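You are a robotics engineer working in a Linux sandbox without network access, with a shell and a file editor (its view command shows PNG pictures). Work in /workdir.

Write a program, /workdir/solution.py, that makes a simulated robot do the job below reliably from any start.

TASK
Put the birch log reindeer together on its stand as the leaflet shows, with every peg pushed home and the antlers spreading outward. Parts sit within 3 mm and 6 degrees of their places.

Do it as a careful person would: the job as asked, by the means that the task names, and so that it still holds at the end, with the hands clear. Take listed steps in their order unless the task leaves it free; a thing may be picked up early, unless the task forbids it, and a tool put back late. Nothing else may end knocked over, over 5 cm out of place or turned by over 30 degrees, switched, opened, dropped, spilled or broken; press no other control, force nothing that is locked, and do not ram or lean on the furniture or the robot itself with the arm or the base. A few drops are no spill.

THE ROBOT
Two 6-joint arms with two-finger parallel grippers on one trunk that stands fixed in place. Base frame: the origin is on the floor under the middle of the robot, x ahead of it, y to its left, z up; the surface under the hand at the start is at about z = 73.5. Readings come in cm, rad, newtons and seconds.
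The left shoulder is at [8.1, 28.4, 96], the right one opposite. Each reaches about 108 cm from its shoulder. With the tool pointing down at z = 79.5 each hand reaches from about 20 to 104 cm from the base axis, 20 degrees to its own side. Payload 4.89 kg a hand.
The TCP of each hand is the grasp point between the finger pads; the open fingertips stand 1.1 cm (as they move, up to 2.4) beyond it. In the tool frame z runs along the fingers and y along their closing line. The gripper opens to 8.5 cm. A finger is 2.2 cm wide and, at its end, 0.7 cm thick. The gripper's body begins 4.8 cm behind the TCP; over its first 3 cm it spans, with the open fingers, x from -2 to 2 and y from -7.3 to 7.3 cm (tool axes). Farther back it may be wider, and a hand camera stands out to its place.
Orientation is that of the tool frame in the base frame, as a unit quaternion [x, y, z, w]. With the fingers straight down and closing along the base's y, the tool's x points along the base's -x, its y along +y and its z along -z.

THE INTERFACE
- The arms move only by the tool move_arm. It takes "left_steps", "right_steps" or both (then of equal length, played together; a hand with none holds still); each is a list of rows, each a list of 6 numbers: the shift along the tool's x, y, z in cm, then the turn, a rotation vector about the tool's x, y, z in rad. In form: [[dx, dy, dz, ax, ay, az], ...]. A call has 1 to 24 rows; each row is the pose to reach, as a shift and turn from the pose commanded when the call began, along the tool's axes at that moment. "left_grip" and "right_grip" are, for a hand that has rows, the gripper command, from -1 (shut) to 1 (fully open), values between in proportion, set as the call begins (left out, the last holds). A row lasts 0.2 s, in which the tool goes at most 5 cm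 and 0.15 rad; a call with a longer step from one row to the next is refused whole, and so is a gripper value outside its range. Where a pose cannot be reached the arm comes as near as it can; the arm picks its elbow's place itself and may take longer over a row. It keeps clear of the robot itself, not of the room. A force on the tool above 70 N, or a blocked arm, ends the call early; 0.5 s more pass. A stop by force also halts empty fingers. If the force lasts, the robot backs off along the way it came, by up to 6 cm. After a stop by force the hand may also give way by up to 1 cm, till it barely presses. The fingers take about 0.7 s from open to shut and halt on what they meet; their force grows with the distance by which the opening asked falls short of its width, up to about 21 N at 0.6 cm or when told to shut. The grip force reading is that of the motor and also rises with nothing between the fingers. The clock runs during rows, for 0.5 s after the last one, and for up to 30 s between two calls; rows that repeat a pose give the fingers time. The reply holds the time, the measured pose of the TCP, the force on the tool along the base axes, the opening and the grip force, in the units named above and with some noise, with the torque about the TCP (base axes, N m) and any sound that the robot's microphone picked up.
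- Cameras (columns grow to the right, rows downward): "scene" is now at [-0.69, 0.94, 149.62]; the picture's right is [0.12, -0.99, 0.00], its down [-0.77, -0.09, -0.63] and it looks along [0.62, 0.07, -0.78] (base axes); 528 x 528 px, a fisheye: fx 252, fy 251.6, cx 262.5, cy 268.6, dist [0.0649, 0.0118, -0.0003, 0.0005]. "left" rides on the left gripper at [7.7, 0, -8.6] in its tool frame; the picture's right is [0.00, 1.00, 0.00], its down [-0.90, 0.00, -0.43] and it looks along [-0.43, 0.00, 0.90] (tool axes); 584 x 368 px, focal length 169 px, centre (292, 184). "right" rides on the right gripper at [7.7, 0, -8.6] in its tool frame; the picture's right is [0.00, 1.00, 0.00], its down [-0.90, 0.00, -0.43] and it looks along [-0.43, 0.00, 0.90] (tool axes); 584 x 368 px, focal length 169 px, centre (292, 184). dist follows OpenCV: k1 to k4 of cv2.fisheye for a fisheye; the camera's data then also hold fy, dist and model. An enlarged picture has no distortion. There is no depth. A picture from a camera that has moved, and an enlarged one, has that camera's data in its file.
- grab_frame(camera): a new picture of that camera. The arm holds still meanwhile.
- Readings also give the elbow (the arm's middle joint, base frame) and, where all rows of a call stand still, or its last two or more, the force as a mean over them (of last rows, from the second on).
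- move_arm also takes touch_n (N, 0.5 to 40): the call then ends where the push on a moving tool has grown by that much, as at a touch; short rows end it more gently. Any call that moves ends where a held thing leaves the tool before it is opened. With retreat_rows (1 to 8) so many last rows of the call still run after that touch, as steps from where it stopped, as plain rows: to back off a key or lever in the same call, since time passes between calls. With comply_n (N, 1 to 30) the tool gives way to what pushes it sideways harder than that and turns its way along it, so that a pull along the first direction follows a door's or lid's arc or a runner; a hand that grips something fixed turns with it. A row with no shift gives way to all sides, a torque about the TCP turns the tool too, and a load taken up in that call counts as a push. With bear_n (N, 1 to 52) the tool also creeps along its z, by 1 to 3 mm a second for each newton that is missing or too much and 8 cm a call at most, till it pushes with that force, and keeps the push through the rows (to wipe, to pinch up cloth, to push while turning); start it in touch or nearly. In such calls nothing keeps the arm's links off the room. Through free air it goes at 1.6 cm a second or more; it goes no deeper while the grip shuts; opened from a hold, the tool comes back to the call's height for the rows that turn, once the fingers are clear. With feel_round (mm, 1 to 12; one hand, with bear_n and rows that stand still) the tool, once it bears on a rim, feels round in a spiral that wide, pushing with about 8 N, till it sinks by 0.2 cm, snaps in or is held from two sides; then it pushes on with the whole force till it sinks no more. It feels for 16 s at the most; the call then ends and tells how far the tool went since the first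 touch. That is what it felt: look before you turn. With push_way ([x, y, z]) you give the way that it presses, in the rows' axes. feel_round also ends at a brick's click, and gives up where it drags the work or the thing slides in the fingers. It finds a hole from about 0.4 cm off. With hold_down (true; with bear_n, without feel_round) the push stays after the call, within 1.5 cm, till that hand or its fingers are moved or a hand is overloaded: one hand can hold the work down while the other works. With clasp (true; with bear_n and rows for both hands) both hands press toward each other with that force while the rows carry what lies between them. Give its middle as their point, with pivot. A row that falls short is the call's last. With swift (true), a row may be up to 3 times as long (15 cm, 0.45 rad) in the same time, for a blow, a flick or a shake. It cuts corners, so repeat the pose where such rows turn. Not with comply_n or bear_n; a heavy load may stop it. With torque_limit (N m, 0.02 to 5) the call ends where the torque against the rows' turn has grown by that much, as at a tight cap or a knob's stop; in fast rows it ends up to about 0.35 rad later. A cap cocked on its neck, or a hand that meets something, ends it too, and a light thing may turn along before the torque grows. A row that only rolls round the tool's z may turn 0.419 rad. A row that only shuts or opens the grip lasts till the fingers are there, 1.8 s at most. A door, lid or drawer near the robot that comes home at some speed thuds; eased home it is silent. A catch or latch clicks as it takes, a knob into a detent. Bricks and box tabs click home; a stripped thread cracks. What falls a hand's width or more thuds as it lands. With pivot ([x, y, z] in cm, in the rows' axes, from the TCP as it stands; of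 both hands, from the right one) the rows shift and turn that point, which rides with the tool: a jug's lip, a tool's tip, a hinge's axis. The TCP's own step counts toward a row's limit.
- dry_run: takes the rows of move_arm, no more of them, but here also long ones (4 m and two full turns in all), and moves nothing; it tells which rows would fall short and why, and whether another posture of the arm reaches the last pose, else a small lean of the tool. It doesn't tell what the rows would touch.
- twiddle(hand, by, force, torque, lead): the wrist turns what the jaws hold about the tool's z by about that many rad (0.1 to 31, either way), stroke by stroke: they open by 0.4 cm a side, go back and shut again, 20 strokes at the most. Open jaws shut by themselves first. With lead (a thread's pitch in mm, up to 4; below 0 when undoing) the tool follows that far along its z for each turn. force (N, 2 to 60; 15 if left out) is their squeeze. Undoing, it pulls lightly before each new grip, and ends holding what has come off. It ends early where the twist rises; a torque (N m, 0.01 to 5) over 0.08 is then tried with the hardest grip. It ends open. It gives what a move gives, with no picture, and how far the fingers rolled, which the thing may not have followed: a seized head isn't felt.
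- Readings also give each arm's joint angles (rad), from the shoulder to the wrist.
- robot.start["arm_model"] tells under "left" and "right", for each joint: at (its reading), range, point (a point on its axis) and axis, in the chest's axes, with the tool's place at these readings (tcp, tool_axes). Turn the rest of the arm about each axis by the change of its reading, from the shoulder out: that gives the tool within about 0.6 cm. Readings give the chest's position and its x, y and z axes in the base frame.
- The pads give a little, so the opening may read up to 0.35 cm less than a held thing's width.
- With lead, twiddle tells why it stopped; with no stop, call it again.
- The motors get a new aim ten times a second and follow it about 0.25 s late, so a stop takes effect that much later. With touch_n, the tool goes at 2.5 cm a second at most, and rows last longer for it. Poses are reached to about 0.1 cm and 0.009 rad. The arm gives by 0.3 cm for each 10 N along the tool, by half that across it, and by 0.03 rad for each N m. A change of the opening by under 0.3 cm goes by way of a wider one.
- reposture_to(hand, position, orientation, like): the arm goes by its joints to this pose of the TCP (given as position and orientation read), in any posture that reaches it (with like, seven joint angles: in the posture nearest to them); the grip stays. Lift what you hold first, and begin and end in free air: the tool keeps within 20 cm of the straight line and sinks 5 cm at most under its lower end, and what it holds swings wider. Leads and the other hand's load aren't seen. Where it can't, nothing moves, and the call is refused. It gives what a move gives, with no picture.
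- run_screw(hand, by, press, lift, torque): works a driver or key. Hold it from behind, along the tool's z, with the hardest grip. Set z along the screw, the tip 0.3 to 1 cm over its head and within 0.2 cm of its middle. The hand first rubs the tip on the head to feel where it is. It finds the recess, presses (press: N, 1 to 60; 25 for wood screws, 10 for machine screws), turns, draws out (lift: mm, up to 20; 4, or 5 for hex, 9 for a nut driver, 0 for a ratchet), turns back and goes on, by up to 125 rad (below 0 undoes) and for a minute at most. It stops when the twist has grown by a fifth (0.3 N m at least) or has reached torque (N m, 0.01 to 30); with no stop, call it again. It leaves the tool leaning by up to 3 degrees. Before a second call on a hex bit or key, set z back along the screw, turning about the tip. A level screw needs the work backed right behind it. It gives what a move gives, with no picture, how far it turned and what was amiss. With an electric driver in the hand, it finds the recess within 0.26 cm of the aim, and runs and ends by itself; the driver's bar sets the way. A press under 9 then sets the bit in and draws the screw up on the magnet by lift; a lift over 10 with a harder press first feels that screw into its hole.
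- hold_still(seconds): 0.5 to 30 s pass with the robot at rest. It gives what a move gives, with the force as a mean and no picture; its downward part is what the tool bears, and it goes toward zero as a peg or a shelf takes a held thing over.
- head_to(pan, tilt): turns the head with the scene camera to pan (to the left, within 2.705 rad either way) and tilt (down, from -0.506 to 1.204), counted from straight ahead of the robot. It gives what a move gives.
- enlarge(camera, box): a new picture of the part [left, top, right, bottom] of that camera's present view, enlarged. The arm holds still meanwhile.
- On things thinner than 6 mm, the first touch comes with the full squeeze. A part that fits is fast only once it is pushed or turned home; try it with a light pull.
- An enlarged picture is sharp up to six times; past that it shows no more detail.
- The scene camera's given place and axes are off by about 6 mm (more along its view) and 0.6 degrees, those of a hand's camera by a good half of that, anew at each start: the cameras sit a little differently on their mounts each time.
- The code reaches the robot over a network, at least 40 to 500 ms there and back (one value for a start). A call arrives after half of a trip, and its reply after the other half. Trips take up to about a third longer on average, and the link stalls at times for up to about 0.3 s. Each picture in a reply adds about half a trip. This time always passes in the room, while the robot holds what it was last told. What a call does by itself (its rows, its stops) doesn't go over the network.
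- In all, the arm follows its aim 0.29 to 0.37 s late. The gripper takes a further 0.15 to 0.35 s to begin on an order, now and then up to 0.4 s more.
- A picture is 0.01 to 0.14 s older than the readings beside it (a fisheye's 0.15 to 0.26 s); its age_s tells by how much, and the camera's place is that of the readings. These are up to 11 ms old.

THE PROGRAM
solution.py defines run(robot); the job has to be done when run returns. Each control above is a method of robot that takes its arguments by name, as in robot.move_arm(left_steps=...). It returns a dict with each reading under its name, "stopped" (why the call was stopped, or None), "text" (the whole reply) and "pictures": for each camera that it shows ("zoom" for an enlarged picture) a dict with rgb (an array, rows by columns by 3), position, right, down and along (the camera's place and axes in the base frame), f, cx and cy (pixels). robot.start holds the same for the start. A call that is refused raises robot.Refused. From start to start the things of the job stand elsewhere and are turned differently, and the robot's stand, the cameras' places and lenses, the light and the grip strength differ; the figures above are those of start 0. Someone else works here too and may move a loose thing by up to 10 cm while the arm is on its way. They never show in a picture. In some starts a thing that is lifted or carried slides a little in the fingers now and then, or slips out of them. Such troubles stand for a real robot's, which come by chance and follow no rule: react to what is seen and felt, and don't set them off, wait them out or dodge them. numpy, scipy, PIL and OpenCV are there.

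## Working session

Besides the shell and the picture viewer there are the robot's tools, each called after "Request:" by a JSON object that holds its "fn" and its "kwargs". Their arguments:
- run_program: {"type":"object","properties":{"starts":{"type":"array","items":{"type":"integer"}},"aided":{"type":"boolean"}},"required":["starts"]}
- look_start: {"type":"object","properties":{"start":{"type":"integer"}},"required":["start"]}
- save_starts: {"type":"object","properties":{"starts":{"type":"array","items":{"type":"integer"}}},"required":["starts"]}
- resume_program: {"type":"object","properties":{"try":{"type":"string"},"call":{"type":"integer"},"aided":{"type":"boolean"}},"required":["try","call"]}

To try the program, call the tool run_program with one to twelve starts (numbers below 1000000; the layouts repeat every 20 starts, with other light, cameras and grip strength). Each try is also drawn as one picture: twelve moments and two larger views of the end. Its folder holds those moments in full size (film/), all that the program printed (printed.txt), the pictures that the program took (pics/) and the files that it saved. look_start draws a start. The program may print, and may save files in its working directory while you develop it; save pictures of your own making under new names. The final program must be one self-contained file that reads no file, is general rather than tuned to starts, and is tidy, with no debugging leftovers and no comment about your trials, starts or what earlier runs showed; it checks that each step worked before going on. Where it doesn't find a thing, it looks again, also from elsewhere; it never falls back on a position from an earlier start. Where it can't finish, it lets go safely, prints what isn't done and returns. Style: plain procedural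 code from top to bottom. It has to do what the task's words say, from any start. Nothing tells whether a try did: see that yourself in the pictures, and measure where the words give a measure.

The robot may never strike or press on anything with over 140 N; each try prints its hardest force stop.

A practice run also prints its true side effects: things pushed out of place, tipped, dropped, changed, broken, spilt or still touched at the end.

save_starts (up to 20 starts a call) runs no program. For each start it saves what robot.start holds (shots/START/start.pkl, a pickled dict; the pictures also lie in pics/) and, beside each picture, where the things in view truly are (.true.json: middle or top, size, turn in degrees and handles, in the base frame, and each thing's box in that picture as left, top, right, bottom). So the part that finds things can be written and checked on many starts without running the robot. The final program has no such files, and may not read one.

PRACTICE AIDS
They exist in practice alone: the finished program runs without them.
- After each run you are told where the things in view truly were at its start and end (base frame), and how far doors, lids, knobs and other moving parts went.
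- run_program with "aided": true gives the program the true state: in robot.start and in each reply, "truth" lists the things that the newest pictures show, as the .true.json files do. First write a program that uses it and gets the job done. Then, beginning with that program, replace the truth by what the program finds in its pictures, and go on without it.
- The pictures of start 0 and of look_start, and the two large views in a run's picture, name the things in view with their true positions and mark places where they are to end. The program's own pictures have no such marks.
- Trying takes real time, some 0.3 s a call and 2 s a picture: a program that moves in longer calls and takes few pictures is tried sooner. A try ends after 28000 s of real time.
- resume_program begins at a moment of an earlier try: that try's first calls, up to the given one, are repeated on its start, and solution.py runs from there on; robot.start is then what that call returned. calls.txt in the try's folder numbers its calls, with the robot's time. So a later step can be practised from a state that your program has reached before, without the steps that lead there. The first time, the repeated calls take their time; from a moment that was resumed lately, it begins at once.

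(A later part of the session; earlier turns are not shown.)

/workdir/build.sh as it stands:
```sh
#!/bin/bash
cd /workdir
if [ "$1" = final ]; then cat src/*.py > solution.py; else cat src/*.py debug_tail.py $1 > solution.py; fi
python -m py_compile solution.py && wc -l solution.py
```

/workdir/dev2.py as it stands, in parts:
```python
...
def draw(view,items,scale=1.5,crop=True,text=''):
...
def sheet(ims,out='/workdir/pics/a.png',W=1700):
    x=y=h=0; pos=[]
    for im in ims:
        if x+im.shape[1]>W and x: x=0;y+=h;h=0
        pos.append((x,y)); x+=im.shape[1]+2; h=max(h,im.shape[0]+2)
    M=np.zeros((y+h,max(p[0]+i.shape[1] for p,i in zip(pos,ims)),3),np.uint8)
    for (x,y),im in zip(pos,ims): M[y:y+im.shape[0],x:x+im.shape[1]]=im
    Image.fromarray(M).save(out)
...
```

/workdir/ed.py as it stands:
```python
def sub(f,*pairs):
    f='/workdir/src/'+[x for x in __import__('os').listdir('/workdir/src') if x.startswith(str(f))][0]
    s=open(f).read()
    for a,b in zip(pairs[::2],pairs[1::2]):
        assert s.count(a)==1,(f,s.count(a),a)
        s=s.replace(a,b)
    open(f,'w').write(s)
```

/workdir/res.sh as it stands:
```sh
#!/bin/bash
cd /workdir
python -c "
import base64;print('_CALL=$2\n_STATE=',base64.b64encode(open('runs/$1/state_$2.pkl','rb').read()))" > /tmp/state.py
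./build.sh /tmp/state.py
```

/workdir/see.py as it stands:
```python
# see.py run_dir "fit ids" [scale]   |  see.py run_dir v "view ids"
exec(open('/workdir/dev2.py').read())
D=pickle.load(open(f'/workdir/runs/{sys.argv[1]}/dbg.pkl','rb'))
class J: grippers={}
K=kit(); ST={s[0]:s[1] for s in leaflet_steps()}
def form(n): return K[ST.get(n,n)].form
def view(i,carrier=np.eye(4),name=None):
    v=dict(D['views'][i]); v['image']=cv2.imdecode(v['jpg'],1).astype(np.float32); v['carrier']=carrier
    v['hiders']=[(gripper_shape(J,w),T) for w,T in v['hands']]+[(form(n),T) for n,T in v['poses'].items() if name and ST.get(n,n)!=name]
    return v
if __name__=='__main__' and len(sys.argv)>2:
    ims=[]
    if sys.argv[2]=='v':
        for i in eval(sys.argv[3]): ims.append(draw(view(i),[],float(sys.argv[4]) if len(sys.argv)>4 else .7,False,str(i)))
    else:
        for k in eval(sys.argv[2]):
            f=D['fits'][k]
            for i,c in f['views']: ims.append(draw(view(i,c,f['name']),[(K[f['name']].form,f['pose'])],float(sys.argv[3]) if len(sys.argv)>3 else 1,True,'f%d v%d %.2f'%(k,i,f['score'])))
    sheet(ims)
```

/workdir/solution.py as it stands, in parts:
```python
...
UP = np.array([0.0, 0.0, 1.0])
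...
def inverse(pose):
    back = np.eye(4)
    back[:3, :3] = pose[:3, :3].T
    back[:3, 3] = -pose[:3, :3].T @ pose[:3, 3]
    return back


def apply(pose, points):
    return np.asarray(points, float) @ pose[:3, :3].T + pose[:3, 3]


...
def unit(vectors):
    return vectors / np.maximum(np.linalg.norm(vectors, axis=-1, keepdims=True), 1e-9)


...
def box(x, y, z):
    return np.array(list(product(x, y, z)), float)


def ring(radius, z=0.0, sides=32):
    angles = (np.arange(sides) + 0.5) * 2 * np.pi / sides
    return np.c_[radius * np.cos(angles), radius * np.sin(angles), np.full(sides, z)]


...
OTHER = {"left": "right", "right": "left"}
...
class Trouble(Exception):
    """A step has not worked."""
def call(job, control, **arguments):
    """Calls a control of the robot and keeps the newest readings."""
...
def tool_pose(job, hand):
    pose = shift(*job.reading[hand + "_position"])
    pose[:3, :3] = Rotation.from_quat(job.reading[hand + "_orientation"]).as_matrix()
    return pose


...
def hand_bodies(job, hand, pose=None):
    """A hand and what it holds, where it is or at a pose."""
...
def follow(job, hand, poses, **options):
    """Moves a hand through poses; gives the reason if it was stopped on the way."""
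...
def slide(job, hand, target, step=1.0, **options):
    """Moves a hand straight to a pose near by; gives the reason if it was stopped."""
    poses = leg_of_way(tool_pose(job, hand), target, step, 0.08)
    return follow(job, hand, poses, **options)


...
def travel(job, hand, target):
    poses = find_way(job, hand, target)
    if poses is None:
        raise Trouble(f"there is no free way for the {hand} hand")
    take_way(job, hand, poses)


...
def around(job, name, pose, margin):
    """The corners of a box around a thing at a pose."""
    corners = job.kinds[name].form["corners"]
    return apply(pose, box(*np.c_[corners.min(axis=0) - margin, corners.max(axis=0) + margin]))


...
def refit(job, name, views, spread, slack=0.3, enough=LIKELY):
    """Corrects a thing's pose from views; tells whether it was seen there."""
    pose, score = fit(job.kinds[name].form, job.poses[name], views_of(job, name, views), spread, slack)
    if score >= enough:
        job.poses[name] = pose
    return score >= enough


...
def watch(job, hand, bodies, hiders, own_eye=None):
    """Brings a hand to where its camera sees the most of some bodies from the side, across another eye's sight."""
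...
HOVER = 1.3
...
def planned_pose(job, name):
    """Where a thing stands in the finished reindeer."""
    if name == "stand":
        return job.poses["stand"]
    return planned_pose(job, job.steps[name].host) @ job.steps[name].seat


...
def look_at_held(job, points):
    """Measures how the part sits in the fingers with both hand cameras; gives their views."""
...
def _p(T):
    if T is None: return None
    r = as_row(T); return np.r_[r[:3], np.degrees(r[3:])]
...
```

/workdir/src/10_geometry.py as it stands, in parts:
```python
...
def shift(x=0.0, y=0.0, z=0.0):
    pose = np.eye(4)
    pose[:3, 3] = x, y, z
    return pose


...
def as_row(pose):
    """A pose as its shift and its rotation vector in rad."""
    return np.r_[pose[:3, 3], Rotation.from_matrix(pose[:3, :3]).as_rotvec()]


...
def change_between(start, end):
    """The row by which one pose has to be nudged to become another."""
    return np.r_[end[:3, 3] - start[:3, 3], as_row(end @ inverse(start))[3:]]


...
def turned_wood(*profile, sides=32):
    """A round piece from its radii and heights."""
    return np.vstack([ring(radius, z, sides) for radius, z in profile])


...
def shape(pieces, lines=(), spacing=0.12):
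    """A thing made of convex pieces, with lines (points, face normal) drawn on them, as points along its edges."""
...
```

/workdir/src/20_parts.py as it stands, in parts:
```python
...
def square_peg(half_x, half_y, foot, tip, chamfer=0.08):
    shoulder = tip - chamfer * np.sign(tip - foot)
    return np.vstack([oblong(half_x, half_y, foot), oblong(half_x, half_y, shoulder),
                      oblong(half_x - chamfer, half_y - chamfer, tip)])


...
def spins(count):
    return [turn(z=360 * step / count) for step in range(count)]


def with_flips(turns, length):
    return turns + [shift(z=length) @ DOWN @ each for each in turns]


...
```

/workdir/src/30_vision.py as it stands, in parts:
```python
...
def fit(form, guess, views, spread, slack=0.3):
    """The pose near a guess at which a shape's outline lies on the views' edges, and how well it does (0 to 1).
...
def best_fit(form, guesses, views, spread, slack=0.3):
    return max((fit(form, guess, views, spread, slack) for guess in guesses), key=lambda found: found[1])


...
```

Request:
{"fn": "run_program", "kwargs": {"starts": [0], "aided": true}}

```text
start 0: the program ran to its end; ended at 68 s after 47 calls; force stops 0; side effects: none; picture: runs/012_start0/film.png
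truly, at the start (base frame, cm): birch leg middle [49.6, -7.5, 79.0], turned -90.0 degrees; birch leg middle [49.6, -12.5, 79.0], turned -90.0 degrees; birch leg middle [49.6, -17.5, 79.0], turned -90.0 degrees; birch leg middle [49.6, -22.5, 79.0], turned -90.0 degrees; birch log body middle [55.6, 41.9, 77.4], turned 66.0 degrees; reindeer neck middle [30.6, -27.6, 76.6], turned 95.0 degrees; birch log head middle [46.3, 27.2, 76.0], turned 121.0 degrees; antler middle [33.4, -15.5, 78.3], turned 90.0 degrees; antler middle [37.7, -20.5, 78.3], turned -90.0 degrees; reindeer nose middle [35.5, 41.2, 76.7], turned 90.0 degrees; leaflet middle [67.9, 10.0, 87.7], turned -90.0 degrees; oval log stand middle [42.5, 10.0, 75.4], turned -90.0 degrees; reindeer project board middle [49.3, 10.0, 75.6], turned -90.0 degrees
truly, at the end (base frame, cm): birch leg middle [49.6, -7.5, 79.0], turned -90.0 degrees; birch leg middle [49.6, -12.5, 79.0], turned -90.0 degrees; birch leg middle [49.6, -17.5, 79.0], turned -90.0 degrees; birch leg middle [49.6, -22.5, 79.0], turned -90.0 degrees; birch log body middle [55.6, 41.9, 77.4], turned 66.0 degrees; reindeer neck middle [30.6, -27.6, 76.6], turned 95.0 degrees; birch log head middle [46.3, 27.2, 76.0], turned 121.0 degrees; antler middle [33.4, -15.5, 78.3], turned 90.0 degrees; antler middle [37.7, -20.5, 78.3], turned -90.0 degrees; reindeer nose middle [35.5, 41.2, 76.7], turned 90.0 degrees; oval log stand middle [42.5, 10.0, 75.4], turned -90.0 degrees; reindeer project board middle [49.3, 10.0, 75.6], turned -90.0 degrees; leaflet middle [67.9, 10.0, 87.7], turned -90.0 degrees
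.11]
fast [ 0.   -0.    0.09  0.24 -0.19 -0.11] [ 0.   -0.01  0.09  0.24 -0.19 -0.11]
up1 [-0.05 -0.01  0.07  0.24 -0.19 -0.11] [-0.04 -0.01  0.07  0.24 -0.19 -0.11]
down [-0.04 -0.    0.04  0.11 -0.18  0.03] [ 0.01 -0.    0.01 -0.02 -0.08  0.03]
slow [ 0.03 -0.    0.02 -0.02 -0.08  0.03] [ 0.03 -0.01  0.03 -0.02 -0.08  0.03]
fast [-0.06 -0.07  0.01 -0.04  0.03  0.03] [-0.05 -0.07  0.03 -0.02 -0.08  0.03]
up1 [-0.04 -0.08 -0.05 -0.02 -0.08  0.03] [-0.03 -0.08 -0.05 -0.02 -0.08  0.03]
down [ 0.01 -0.05  0.01  0.05 -0.05 -0.2 ] [ 0.01 -0.05  0.02  0.05 -0.05 -0.2 ]
slow [ 0.01 -0.02  0.03  0.05 -0.05 -0.2 ] [ 0.01 -0.01  0.04  0.05 -0.05 -0.2 ]
fast [ 0.02 -0.01  0.03  0.05 -0.05 -0.2 ] [ 0.01 -0.01  0.02  0.05 -0.05 -0.2 ]
up1 [ 0.02 -0.08  0.02  0.07 -0.16 -0.2 ] [-0.   -0.08 -0.01  0.05 -0.05 -0.2 ]
down [ 0.02 -0.08  0.    0.23 -0.28 -0.22] [ 0.02 -0.08  0.01  0.23 -0.28 -0.22]
slow [ 0.03 -0.03  0.05  0.23 -0.28 -0.22] [ 0.03 -0.03  0.06  0.23 -0.28 -0.22]
fast [ 0.04 -0.04  0.01  0.23 -0.28 -0.22] [ 0.04 -0.05  0.    0.23 -0.28 -0.22]
up1 [ 0.04 -0.03  0.11 -0.15 -0.11 -0.22] [ 0.04 -0.04  0.09 -0.28 -0.01 -0.22]
x0.03 [ 0.   -0.03  0.09 -0.28 -0.01 -0.22] [ 0.01 -0.04  0.09 -0.28 -0.01 -0.22]
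x0.06 [ 0.07 -0.03  0.02 -0.28 -0.01 -0.22] [ 0.06 -0.03  0.02 -0.28 -0.01 -0.22]
x0.09 [ 0.04 -0.02 -0.01 -0.28 -0.01 -0.22] [ 0.04 -0.01 -0.01 -0.28 -0.01 -0.22]
x0.12 [ 0.   -0.03 -0.02 -0.28 -0.01 -0.22] [ 0.   -0.02 -0.02 -0.28 -0.01 -0.22]
x0.15 [-0.02 -0.1  -0.01 -0.28 -0.01 -0.22] [-0.02 -0.09 -0.01 -0.28 -0.01 -0.22]
x0.20 [ 0.   -0.07 -0.02 -0.28 -0.01 -0.22] [-0.01 -0.07 -0.01 -0.28 -0.01 -0.22]
t: 67.9
left_position: [54.59, 35.92, 107.42]
left_orientation: [0.0, 1.0, 0.0, 0.0]
left_force: [-0.3, 0.5, -0.1]
left_mean force: [0.03, -0.06, 0.02]
left_torque: [-0.02, 0.01, -0.01]
left_gripper_width: 8.52
left_finger_force: 0.2
left_joint angles: [-0.152, -0.035, 0.0, 1.782, 1.747, 1.571, -0.152]
left_elbow: [4.5, 41.5, 138.83]
right_position: [45.64, -0.02, 84.07]
right_orientation: [-0.162, 0.987, -0.008, 0.001]
right_force: [0.2, 0.4, -0.3]
right_mean force: [0.05, -0.01, -0.03]
right_torque: [0.01, 0.03, 0.0]
right_gripper_width: 8.54
right_finger_force: 0.0
right_joint angles: [0.586, 0.422, 0.0, 1.888, 2.307, 1.585, 0.262]
right_elbow: [20.1, -31.71, 134.84]
right joints allow a turn about the tool's z of: [2.793, -3.316]
chest position: [-0.02, 0.0, 96.0]
chest axes: [[1.0, 0.0, 0.0], [0.0, 1.0, 0.0], [0.0, 0.0, 1.0]]
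head pan, tilt: [0.119, 0.89]
```

```bash
cd /workdir && cat > t5.py <<'EOF'
import sys; sys.argv=['x','011_start5']; exec(open('see.py').read().split("if __name__")[0])
ims=[]
for k in (85,87):
    f=D['fits'][k]; vs=[view(i,c,'neck') for i,c in f['views']]
    r=best_fit(K['neck'].form,[shift(0,0,z)@f['pose'] for z in (-.3,0,.3)],vs,(0.4,0.2,0.5,3,8,3),.3)
    print(r[1],change_between(f['pose'],r[0]))
    for v in vs: ims.append(draw(v,[(K['neck'].form,r[0])],2.4))
sheet(ims)
EOF
python t5.py
```

```text
0.6797019488080746 [-0.059  0.029 -0.002 -0.01  -0.038  0.02 ]
0.6817478333798275 [-0.075  0.032 -0.03  -0.014 -0.045  0.011]
```

View /workdir/pics/a.png

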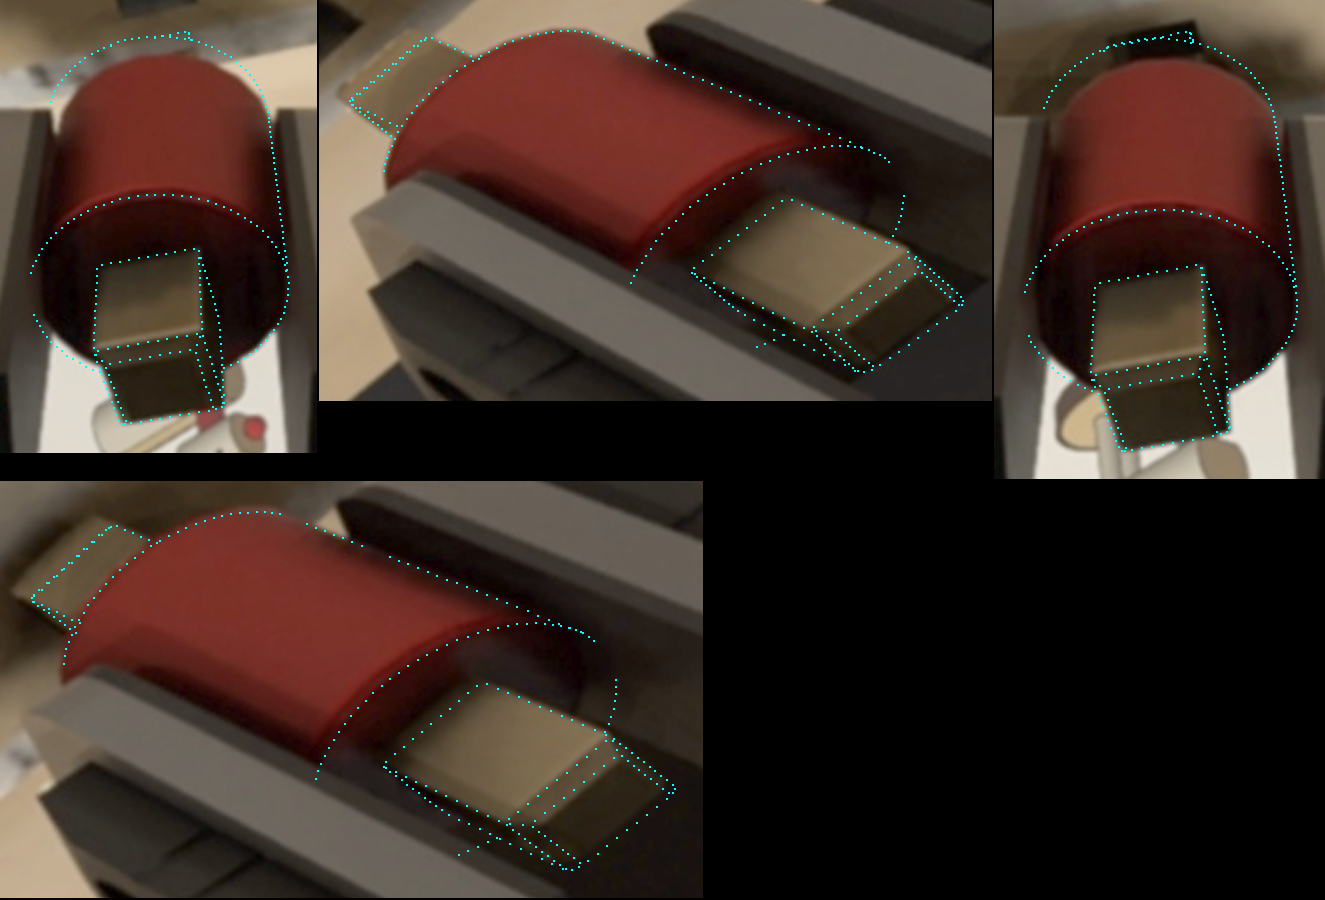

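```bash
cd /workdir && cat > shp.py <<'EOF'
import sys; RUN=sys.argv[1]; sys.argv=['x',RUN]; exec(open('/workdir/see.py').read().split("if __name__")[0])
def tune(make,p,steps,name,ks,spread=(0.3,0.3,0.3,3,3,3),rounds=3):
    G=[[D['fits'][k]['pose'],[view(i,c,name) for i,c in D['fits'][k]['views']]] for k in ks]
    p=dict(p); F=make(**p)
    for g in G: g[0]=fit(F,g[0],g[1],spread,.3)[0]
    def sc(q):
        F=make(**q); R=[fit(F,g[0],g[1],spread,.05) for g in G]; return np.mean([r[1] for r in R]),R
    best,R=sc(p); print('start %.3f'%best,flush=True)
    for it in range(rounds):
        for k in steps:
            for s in (1,-1):
                n=0
                while True:
                    q=dict(p); q[k]=round(p[k]+s*steps[k]*0.5**it,3); v,R=sc(q)
                    if v<=best+1e-4: break
                    best,p=v,q; n+=1
                    for g,r in zip(G,R): g[0]=r[0]
                if n: break
        print('%.3f'%best,p,flush=True)
    return make(**p),G
EOF
cat > t6.py <<'EOF'
exec(open('shp.py').read())
def make(r,L,c,cz,w,T,pc):
    a=(2.3-L)/2; e=(T-2.3)/2
    return shape([turned_wood((r-c,a),(r,a+cz),(r,2.3-a-cz),(r-c,2.3-a)),square_peg(w,w,a,-e,pc),square_peg(w,w,2.3-a,2.3+e,pc)],spacing=.08)
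F,G=tune(make,dict(r=1.15,L=2.3,c=.2,cz=.2,w=.45,T=4.4,pc=.1),dict(L=.08,c=.06,cz=.06,T=.08,w=.02,pc=.04,r=.02),'neck',[79,85,87,91])
sheet([draw(v,[(F,g[0])],2.2) for g in G[:3] for v in g[1]])
for g in G: print(as_row(g[1][0]['carrier']@g[0]))
EOF
time python t6.py 011_start5
```

```text
start 0.673
0.766 {'r': 1.13, 'L': 2.46, 'c': 0.44, 'cz': 0.2, 'w': 0.45, 'T': 4.4, 'pc': 0.14}
0.771 {'r': 1.14, 'L': 2.46, 'c': 0.47, 'cz': 0.2, 'w': 0.46, 'T': 4.44, 'pc': 0.14}
0.772 {'r': 1.135, 'L': 2.46, 'c': 0.47, 'cz': 0.2, 'w': 0.46, 'T': 4.44, 'pc': 0.14}
[43.907 -8.314 75.469  0.003 -0.01  -1.557]
[47.847  9.308 89.101  0.102 -0.091 -1.589]
[47.826  9.221 87.769  0.094 -0.067 -1.569]
[47.839  9.315 89.104  0.103 -0.085 -1.562]
real	0m37.651s
user	0m41.873s
sys	0m0.272s
```

View /workdir/pics/a.png

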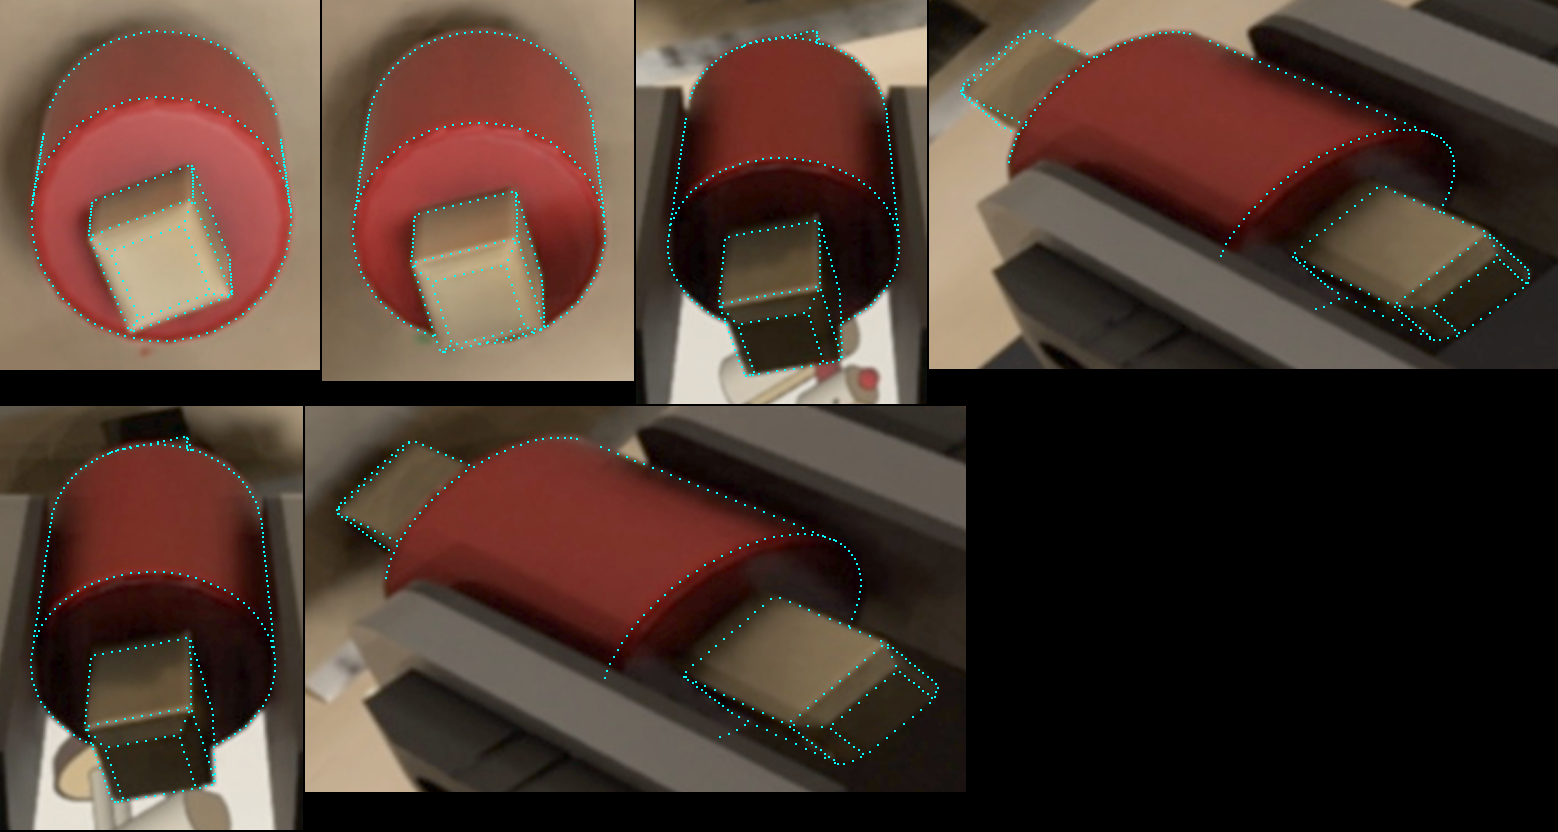

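```bash
cd /workdir && cat > t6.py <<'EOF'
exec(open('shp.py').read())
def make(r,L,c,w,T,pc):
    a=(2.3-L)/2; e=(T-2.3)/2
    return shape([turned_wood((r-c,a),(r,a+c),(r,2.3-a-c),(r-c,2.3-a)),square_peg(w,w,a,-e,pc),square_peg(w,w,2.3-a,2.3+e,pc)],spacing=.08)
for L,c in ((2.2,.1),(2.4,.16)):
  F,G=tune(make,dict(r=1.15,L=L,c=c,w=.45,T=4.4,pc=.12),dict(L=.06,c=.04,T=.06,w=.02,pc=.04,r=.02),'neck',[79,85,87,91,95],(0.4,.2,.4,3,8,3))
  for g in G: print(as_row(g[1][0]['carrier']@g[0]))
sheet([draw(v,[(F,g[0])],2.2) for g in G[:3] for v in g[1]])
EOF
time python t6.py 011_start5
```

```text
start 0.610
0.622 {'r': 1.13, 'L': 2.26, 'c': 0.1, 'w': 0.45, 'T': 4.4, 'pc': 0.12}
0.627 {'r': 1.14, 'L': 2.26, 'c': 0.1, 'w': 0.45, 'T': 4.4, 'pc': 0.12}
0.627 {'r': 1.14, 'L': 2.245, 'c': 0.1, 'w': 0.45, 'T': 4.4, 'pc': 0.12}
[43.904 -8.316 75.479  0.002 -0.01  -1.542]
[47.844  9.307 89.107  0.098 -0.086 -1.586]
[47.84   9.223 87.779  0.095 -0.065 -1.564]
[47.835  9.316 89.11   0.101 -0.081 -1.564]
[47.538  4.93  82.351 -0.007  0.001 -1.577]
start 0.576
0.594 {'r': 1.13, 'L': 2.34, 'c': 0.12, 'w': 0.45, 'T': 4.4, 'pc': 0.12}
0.619 {'r': 1.14, 'L': 2.28, 'c': 0.1, 'w': 0.45, 'T': 4.4, 'pc': 0.12}
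0.627 {'r': 1.14, 'L': 2.25, 'c': 0.1, 'w': 0.45, 'T': 4.4, 'pc': 0.12}
[43.905 -8.317 75.477  0.002 -0.011 -1.542]
[47.843  9.307 89.107  0.098 -0.086 -1.586]
[47.833  9.221 87.777  0.093 -0.064 -1.564]
[47.834  9.316 89.11   0.1   -0.081 -1.563]
[47.538  4.93  82.351 -0.007  0.001 -1.577]
real	1m4.497s
user	1m4.297s
sys	0m0.231s
```

View /workdir/pics/a.png

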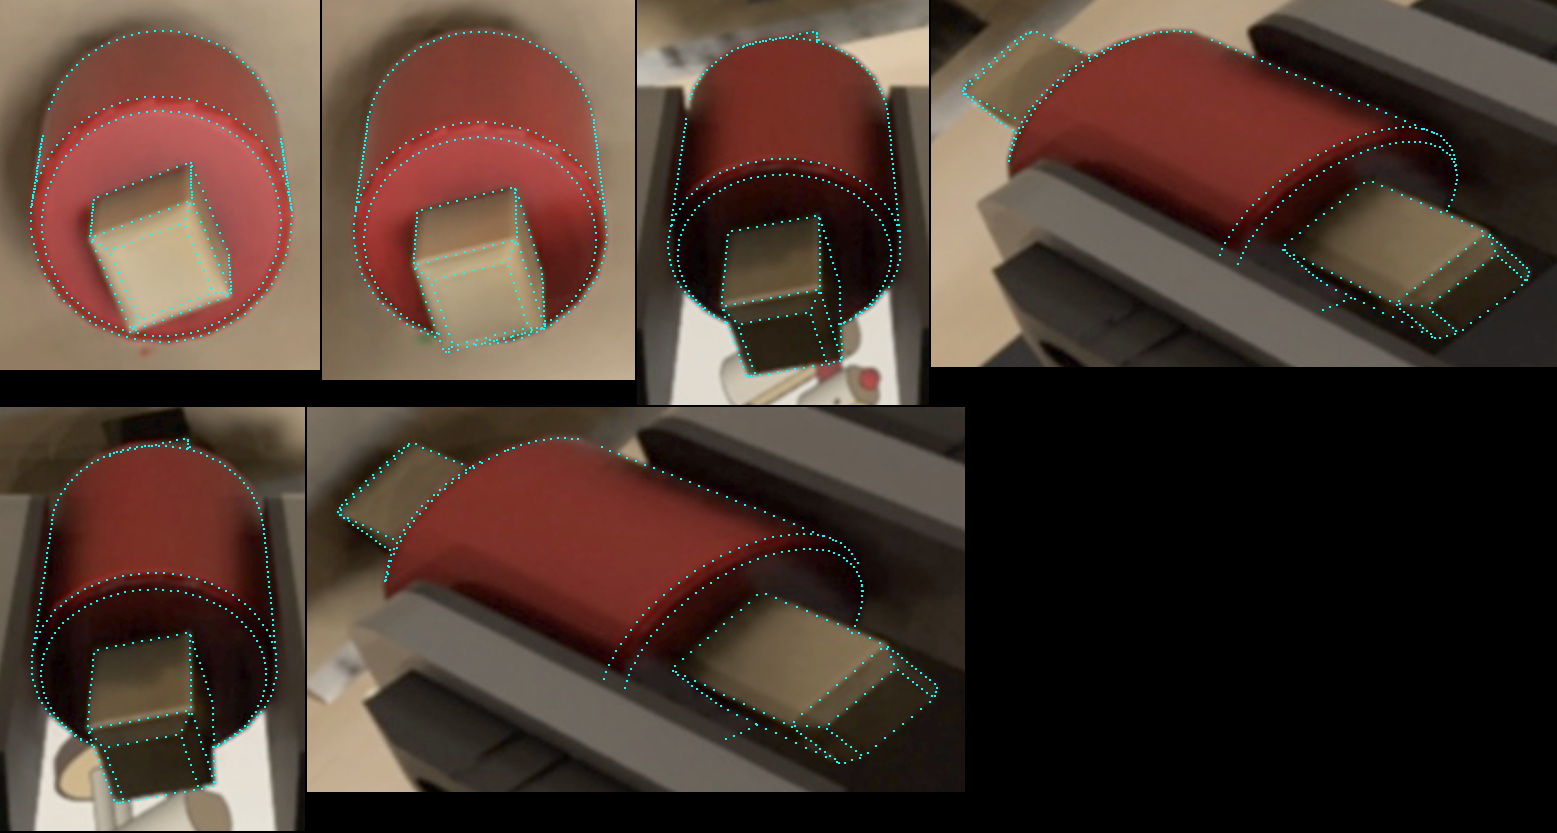

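```bash
cd /workdir && cat > t6.py <<'EOF'
exec(open('shp.py').read())
def make(r,L,c,w,T,pc):
    a=(2.3-L)/2; e=(T-2.3)/2
    P=[(r-c,a),(r-.3*c,a+.3*c),(r,a+c)]
    return shape([turned_wood(*P,*[(x,2.3-z) for x,z in P]),square_peg(w,w,a,-e,pc),square_peg(w,w,2.3-a,2.3+e,pc)],spacing=.08)
for L,c in ((2.4,.3),):
  F,G=tune(make,dict(r=1.15,L=L,c=c,w=.45,T=4.4,pc=.12),dict(L=.06,c=.06,T=.06,w=.02,pc=.04,r=.02),'neck',[79,85,87,91],(0.4,.2,.4,3,8,3))
  for g in G: print(as_row(g[1][0]['carrier']@g[0]))
sheet([draw(v,[(F,g[0])],2.2) for g in G[:2] for v in g[1]]+[draw(dict(v,image=v['image']*2.5),[(F,g[0])],3.5) for g in G[1:2] for v in g[1]])
EOF
time python t6.py 011_start5
```

```text
start 0.745
0.753 {'r': 1.13, 'L': 2.4, 'c': 0.24, 'w': 0.45, 'T': 4.4, 'pc': 0.12}
0.760 {'r': 1.14, 'L': 2.4, 'c': 0.24, 'w': 0.46, 'T': 4.4, 'pc': 0.14}
0.766 {'r': 1.14, 'L': 2.385, 'c': 0.225, 'w': 0.46, 'T': 4.415, 'pc': 0.14}
[43.902 -8.313 75.466 -0.003  0.001 -1.553]
[47.832  9.309 89.11   0.101 -0.089 -1.59 ]
[47.815  9.229 87.776  0.095 -0.062 -1.576]
[47.824  9.316 89.112  0.104 -0.085 -1.564]
real	0m32.846s
user	0m37.665s
sys	0m0.256s
```

View /workdir/pics/a.png

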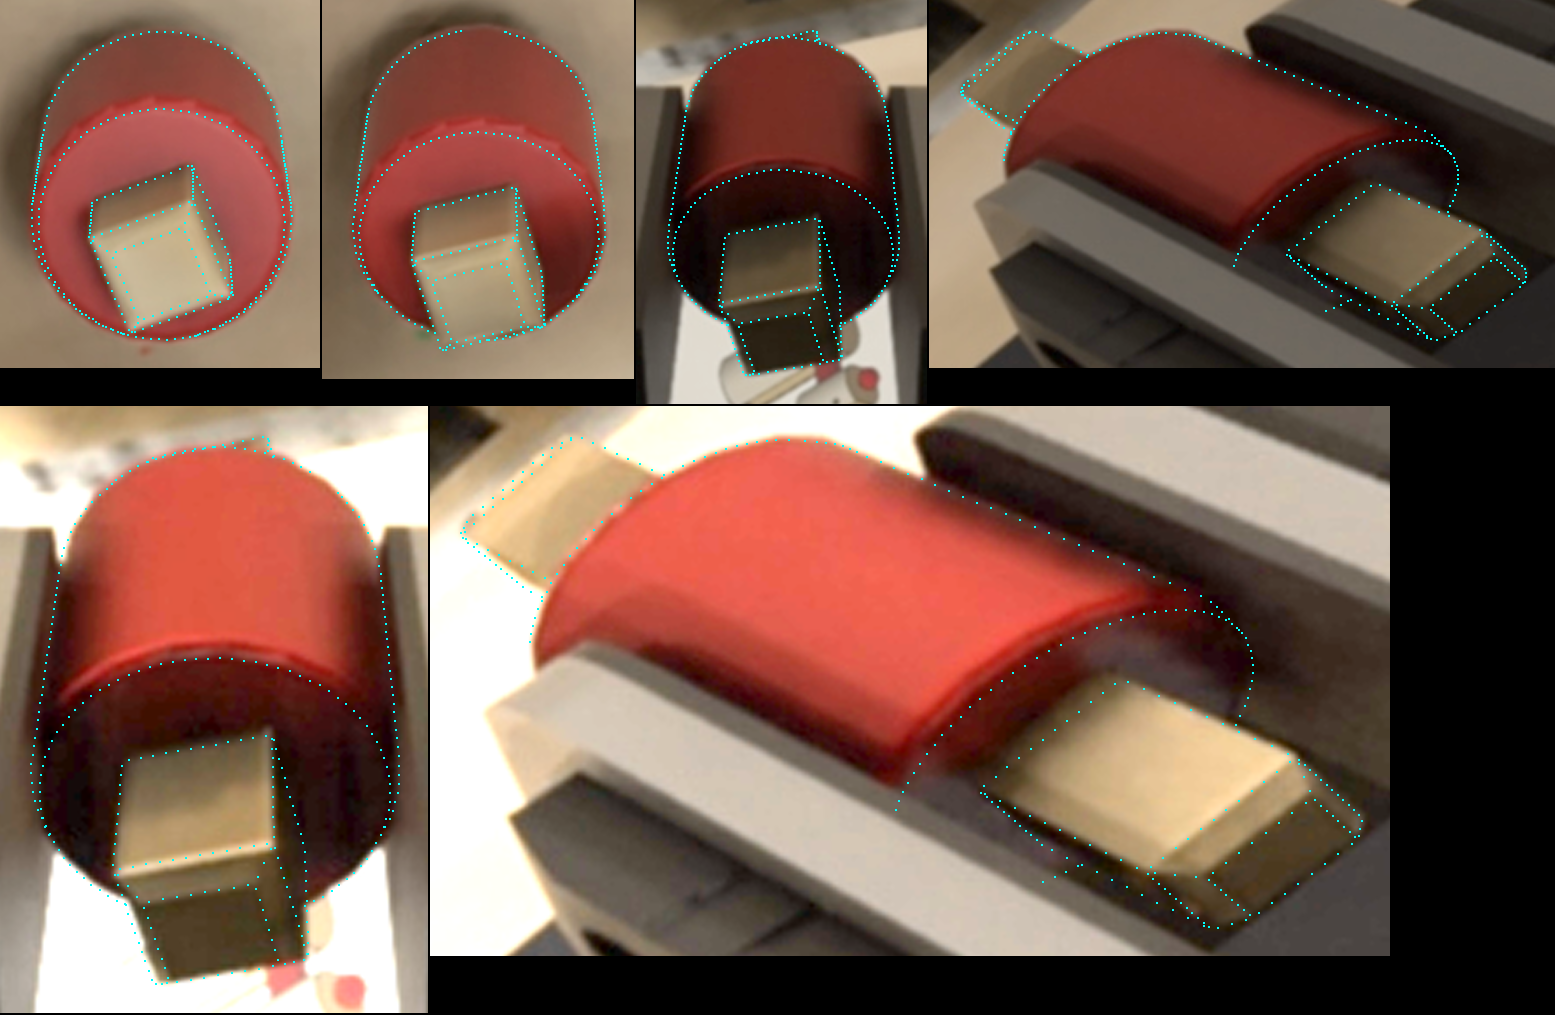

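```bash
cd /workdir && python - <<'EOF'
from ed import sub
sub(20,'''    barrel = turned_wood((1.15, 0), (1.15, 2.3))
    return shape([barrel, square_peg(0.45, 0.45, 0, -1.03), square_peg(0.45, 0.45, 2.3, 3.33)], spacing=0.08)''',
'''    barrel = turned_wood((0.92, 0), (1.075, 0.07), (1.14, 0.22), (1.14, 2.18), (1.075, 2.33), (0.92, 2.4))
    return shape([barrel, square_peg(0.455, 0.455, 0, -1.0), square_peg(0.455, 0.455, 2.4, 3.4)], spacing=0.08)''',
'chamfer=0.08','chamfer=0.13','abs(z - 1.15)) for spin in spins(24)[:12] for z in (1.15, 0.75, 1.55)]','abs(z - 1.2)) for spin in spins(24)[:12] for z in (1.2, 0.8, 1.6)]',
'(0, 0, 1.15), with_flips(spins(4), 2.3), 1.03','(0, 0, 1.2), with_flips(spins(4), 2.4), 1.0','shift(-0.5, 0, 2.3)','shift(-0.5, 0, 2.4)')
EOF
cat > t6.py <<'EOF'
exec(open('shp.py').read())
def make(r,L,w,T,pc,pz):
    a=(6-L)/2; e=(T-6)/2
    return shape([turned_wood((r,a),(r,6-a),sides=24),turned_wood((w-pc,-e),(w,-e+pz),(w,6+e-pz),(w-pc,6+e),sides=24)])
ks=[k for k,f in enumerate(D['fits']) if f['name']=='leg' and len(f['views'])==2 and f['score']>.6]
ks=ks[1::4][:7]; print(ks)
F,G=tune(make,dict(r=.8,L=6,w=.39,T=8.2,pc=.12,pz=.12),dict(L=.06,T=.06,w=.02,pc=.04,pz=.04,r=.02),'leg',ks,(0.4,.2,.4,3,8,3))
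ims=[draw(v,[(F,g[0])],1.8) for g in G[1:4] for v in g[1]]
for k in (72,):
    f=D['fits'][k]; vs=[view(i,c,'body') for i,c in f['views']]; r=fit(K['body'].form,f['pose'],vs,(.3,.3,.3,3,3,3)); print(f['name'],r[1],as_row(vs[0]['carrier']@r[0]))
    ims+=[draw(v,[(K['body'].form,r[0])],1.5) for v in vs]
sheet(ims)
EOF
time python t6.py 011_start5
```

```text
[25, 31, 39, 47, 53, 61]
start 0.694
0.726 {'r': 0.8, 'L': 5.94, 'w': 0.39, 'T': 8.2, 'pc': 0.32, 'pz': 0.12}
0.728 {'r': 0.8, 'L': 5.94, 'w': 0.39, 'T': 8.2, 'pc': 0.32, 'pz': 0.14}
0.746 {'r': 0.795, 'L': 5.91, 'w': 0.395, 'T': 8.11, 'pc': 0.33, 'pz': 0.14}
body 0.7323079517380747 [47.498  5.001 84.741  0.009 -0.002 -1.571]
real	0m39.526s
user	0m45.823s
sys	0m0.204s
```

View /workdir/pics/a.png

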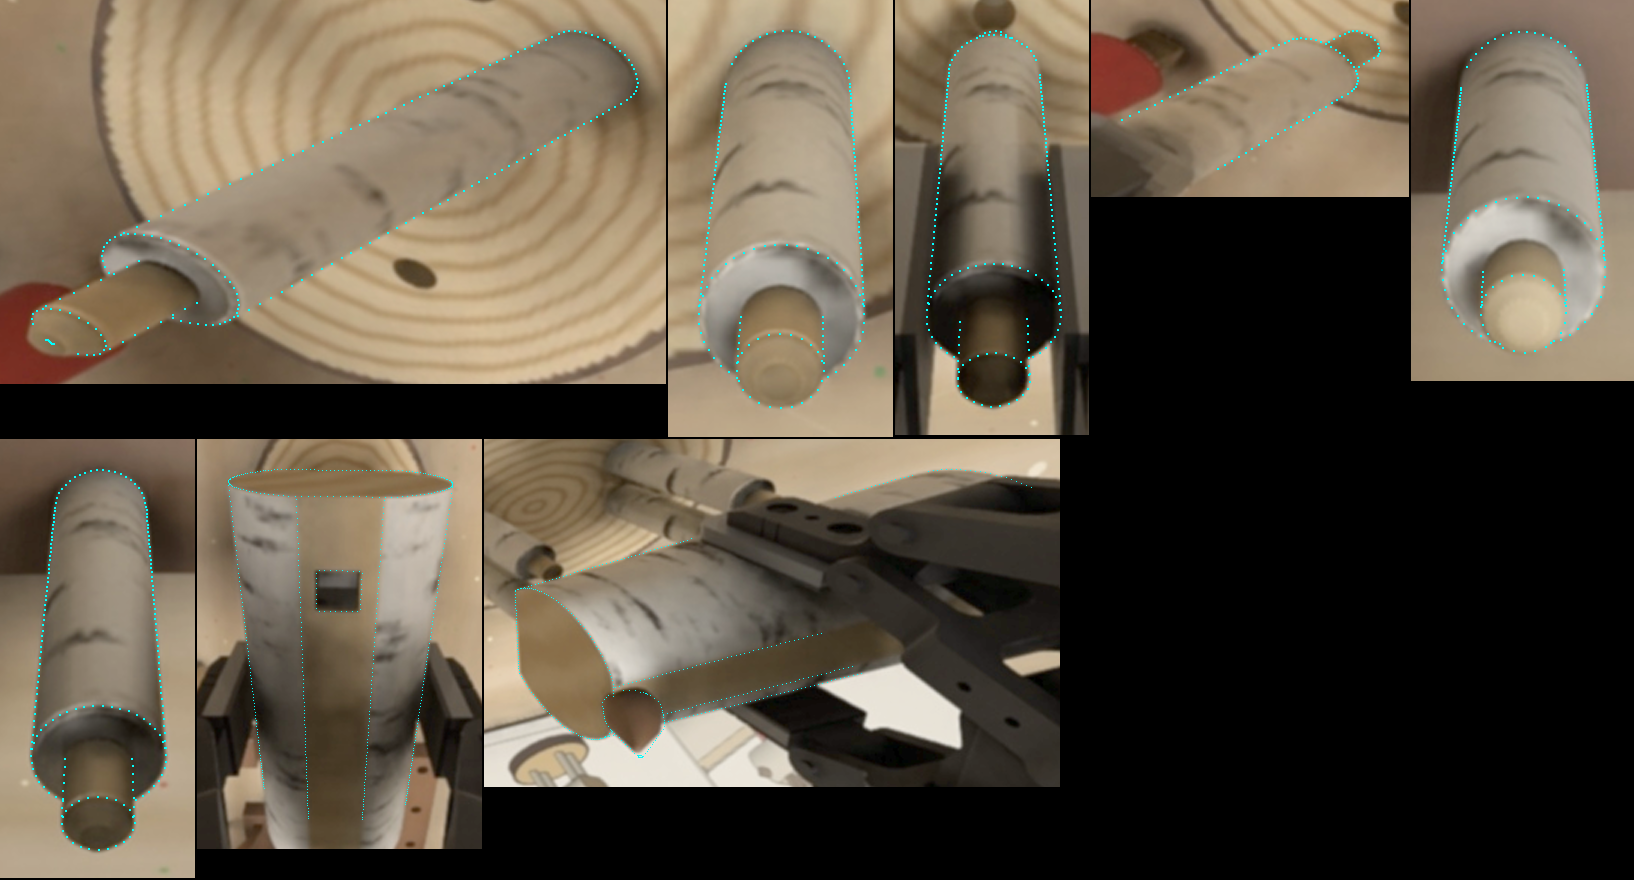

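```bash
cd /workdir && ls runs/011_start0/*.pkl runs/011_start5/*.pkl | tr '\n' ' '; tail -3 runs/011_start0/calls.txt | cut -c1-900; grep -n '^ *26[6-8]' runs/011_start5/calls.txt | cut -c1-200; python -c "
import pickle;s=pickle.load(open('shots/0/start.pkl','rb'));print(s['arm_model']['left']['range'])"; ./lg 011_start0 "mount body" all | grep move | tail -4
```

```text
runs/011_start0/dbg.pkl runs/011_start0/state_128.pkl runs/011_start0/state_166.pkl runs/011_start0/state_204.pkl runs/011_start0/state_252.pkl runs/011_start0/state_82.pkl runs/011_start5/dbg.pkl runs/011_start5/state_116.pkl runs/011_start5/state_154.pkl runs/011_start5/state_192.pkl runs/011_start5/state_230.pkl runs/011_start5/state_267.pkl runs/011_start5/state_80.pkl 268 355.3 s move_arm
269 356.8 s move_arm
270 358.2 s dry_run
266:266 415.8 s enlarge
267:267 416.3 s enlarge
268:268 417.6 s dry_run
[[-2.96706, 2.96706], [-1.65806, 1.95477], [0.0, 0.0], [0.03491, 2.86234], [-1.15192, 4.76475], [-2.96706, 2.96706], [-3.05433, 3.05433]]
 346.3 601 #262 move left 10 {} [55.43 41.6 82.19 0.14 -0.14 -113.83] F [0.0, 0.2, -0.4] w 7.64 
 351.1 606 #265 move left 8 {'touch_n': 5} [55.5 41.64 77.3 0.54 -1.22 -114.33] F [-0.6, 0.1, 0.6] w 7.64 
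 355.3 613 #268 move left 1 {'left_grip': -1.0} [55.63 41.65 77.29 0.68 -1.09 -114.24] F [-0.4, -0.4, 0.3] w 5.42 
 356.8 616 #269 move left 3 {'touch_n': 10} [55.59 41.66 79.31 0.54 -1.22 -114.24] F [-0.9, 0.0, -1.5] w 5.42 
```

```bash
cd /workdir && python - <<'EOF'
from ed import sub
sub(20,'''    pegs = turned_wood((0.27, -1.07), (0.39, -0.95), (0.39, 6.95), (0.27, 7.07), sides=24)
    return shape([turned_wood((0.8, 0), (0.8, 6), sides=24), pegs])''',
'''    twig = turned_wood((0.7, 0), (0.77, 0.03), (0.8, 0.1), (0.8, 5.9), (0.77, 5.97), (0.7, 6), sides=24)
    pegs = turned_wood((0.23, -1.1), (0.395, -0.92), (0.395, 6.92), (0.23, 7.1), sides=24)
    return shape([twig, pegs], [(ring(0.41, 0), -UP), (ring(0.41, 6), UP)])''',
'with_flips(spins(24), 6), 1.07','with_flips(spins(24), 6), 1.1','spins(1), 1.07, body','spins(1), 1.1, body','spins(1), 1.03, head','spins(1), 1.0, head')
sub(40,'''    back = inverse(tool_pose(job, hand))
    picked = sorted(set(np.linspace(0, len(poses) - 1, 12).round().astype(int)))
    reply = call(job, "dry_run", **{hand + "_steps": [as_row(back @ poses[i]).tolist() for i in picked]})
    return "fall short" not in reply["text"]
''','''    rows = [np.zeros(6)]
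    for i in np.unique(np.linspace(0, len(poses) - 1, 12).round().astype(int)):
        row = as_row(inverse(tool_pose(job, hand)) @ poses[i])
        if np.linalg.norm(row[3:] - rows[-1][3:]) > np.pi:
            row[3:] -= 2 * np.pi * unit(row[3:])
        rows.append(row)
    return "fall short" not in call(job, "dry_run", **{hand + "_steps": np.array(rows[1:]).tolist()})["text"]
''')
EOF
cat > /tmp/x.py <<'EOF'

def push_home(job, target, alike):
    held = job.held
    hand, name, sort = held.hand, held.name, job.kinds[held.name]
    host = job.steps[name].host
    def tool_at(height, aside=(0, 0)):
        return target() @ shift(*aside, height) @ alike @ inverse(held.pose)
    def look():
        points = np.vstack([around(job, name, tool_pose(job, hand) @ held.pose, 0.6), apply(target(), box((-2, 2), (-2, 2), (-2, 0)))])
        views = look_at_held(job, points)
        refit(job, host, views, (0.05, 0.05, 0.02, 0.3, 0.3, 0.5), 0.12)
    def rel(): return _p(inverse(target()) @ tool_pose(job,hand) @ held.pose @ inverse(alike))
    travel(job, hand, tool_at(sort.peg + HOVER + 0.7))
    own_eye = (tool_pose(job, hand) @ job.mounts[hand])[:3, 3]
    watch(job, OTHER[hand], [hand_bodies(job, hand)[1], (job.kinds[host].form, job.poses[host])], hand_bodies(job, hand)[:1], own_eye)
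    look()
    for aside,opt in (((0,0),dict(touch_n=8)),((.12,0),dict(bear_n=8,comply_n=1)),((0,.12),dict(bear_n=8,feel_round=2)),((.25,0),dict(bear_n=8,feel_round=3)),((0,-.25),dict(bear_n=5,feel_round=4)),((0,0),dict(bear_n=8,feel_round=3))):
        slide(job, hand, tool_at(sort.peg + HOVER),.5); look()
        slide(job, hand, tool_at(sort.peg + 0.15, aside), 0.4, touch_n=3)
        print("---",aside,opt,rel()); t=job.reading["t"]
        way=(tool_pose(job,hand)[:3,:3].T@-target()[:3,2]).tolist()
        if "touch_n" in opt: follow(job, hand, [tool_at(h, aside) for h in np.arange(sort.peg, -0.31, -0.1)], **opt)
        else:
            try: call(job,"move_arm",**{hand+"_steps":[[0]*6]*(15 if "comply_n" in opt else 2)},push_way=way,**opt)
            except Trouble as e: print(e)
        r=job.reading; print("%.1f"%(r["t"]-t),rel(),r[hand+"_force"],[l for l in r["text"].split("\n") if not l.startswith(("left","right","chest","head","t:","truth"))])
        look(); print("  seen",rel(),_p(inverse(planned_pose(job,host))@job.poses[host]))
        slide(job, hand, shift(*target()[:3, 2] * (sort.peg + .3-rel()[2])) @ tool_pose(job, hand), 0.3)
    raise Trouble("end")
EOF
./res.sh 011_start5 267; cat /tmp/x.py >> solution.py
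```

```text
1487 solution.py
```

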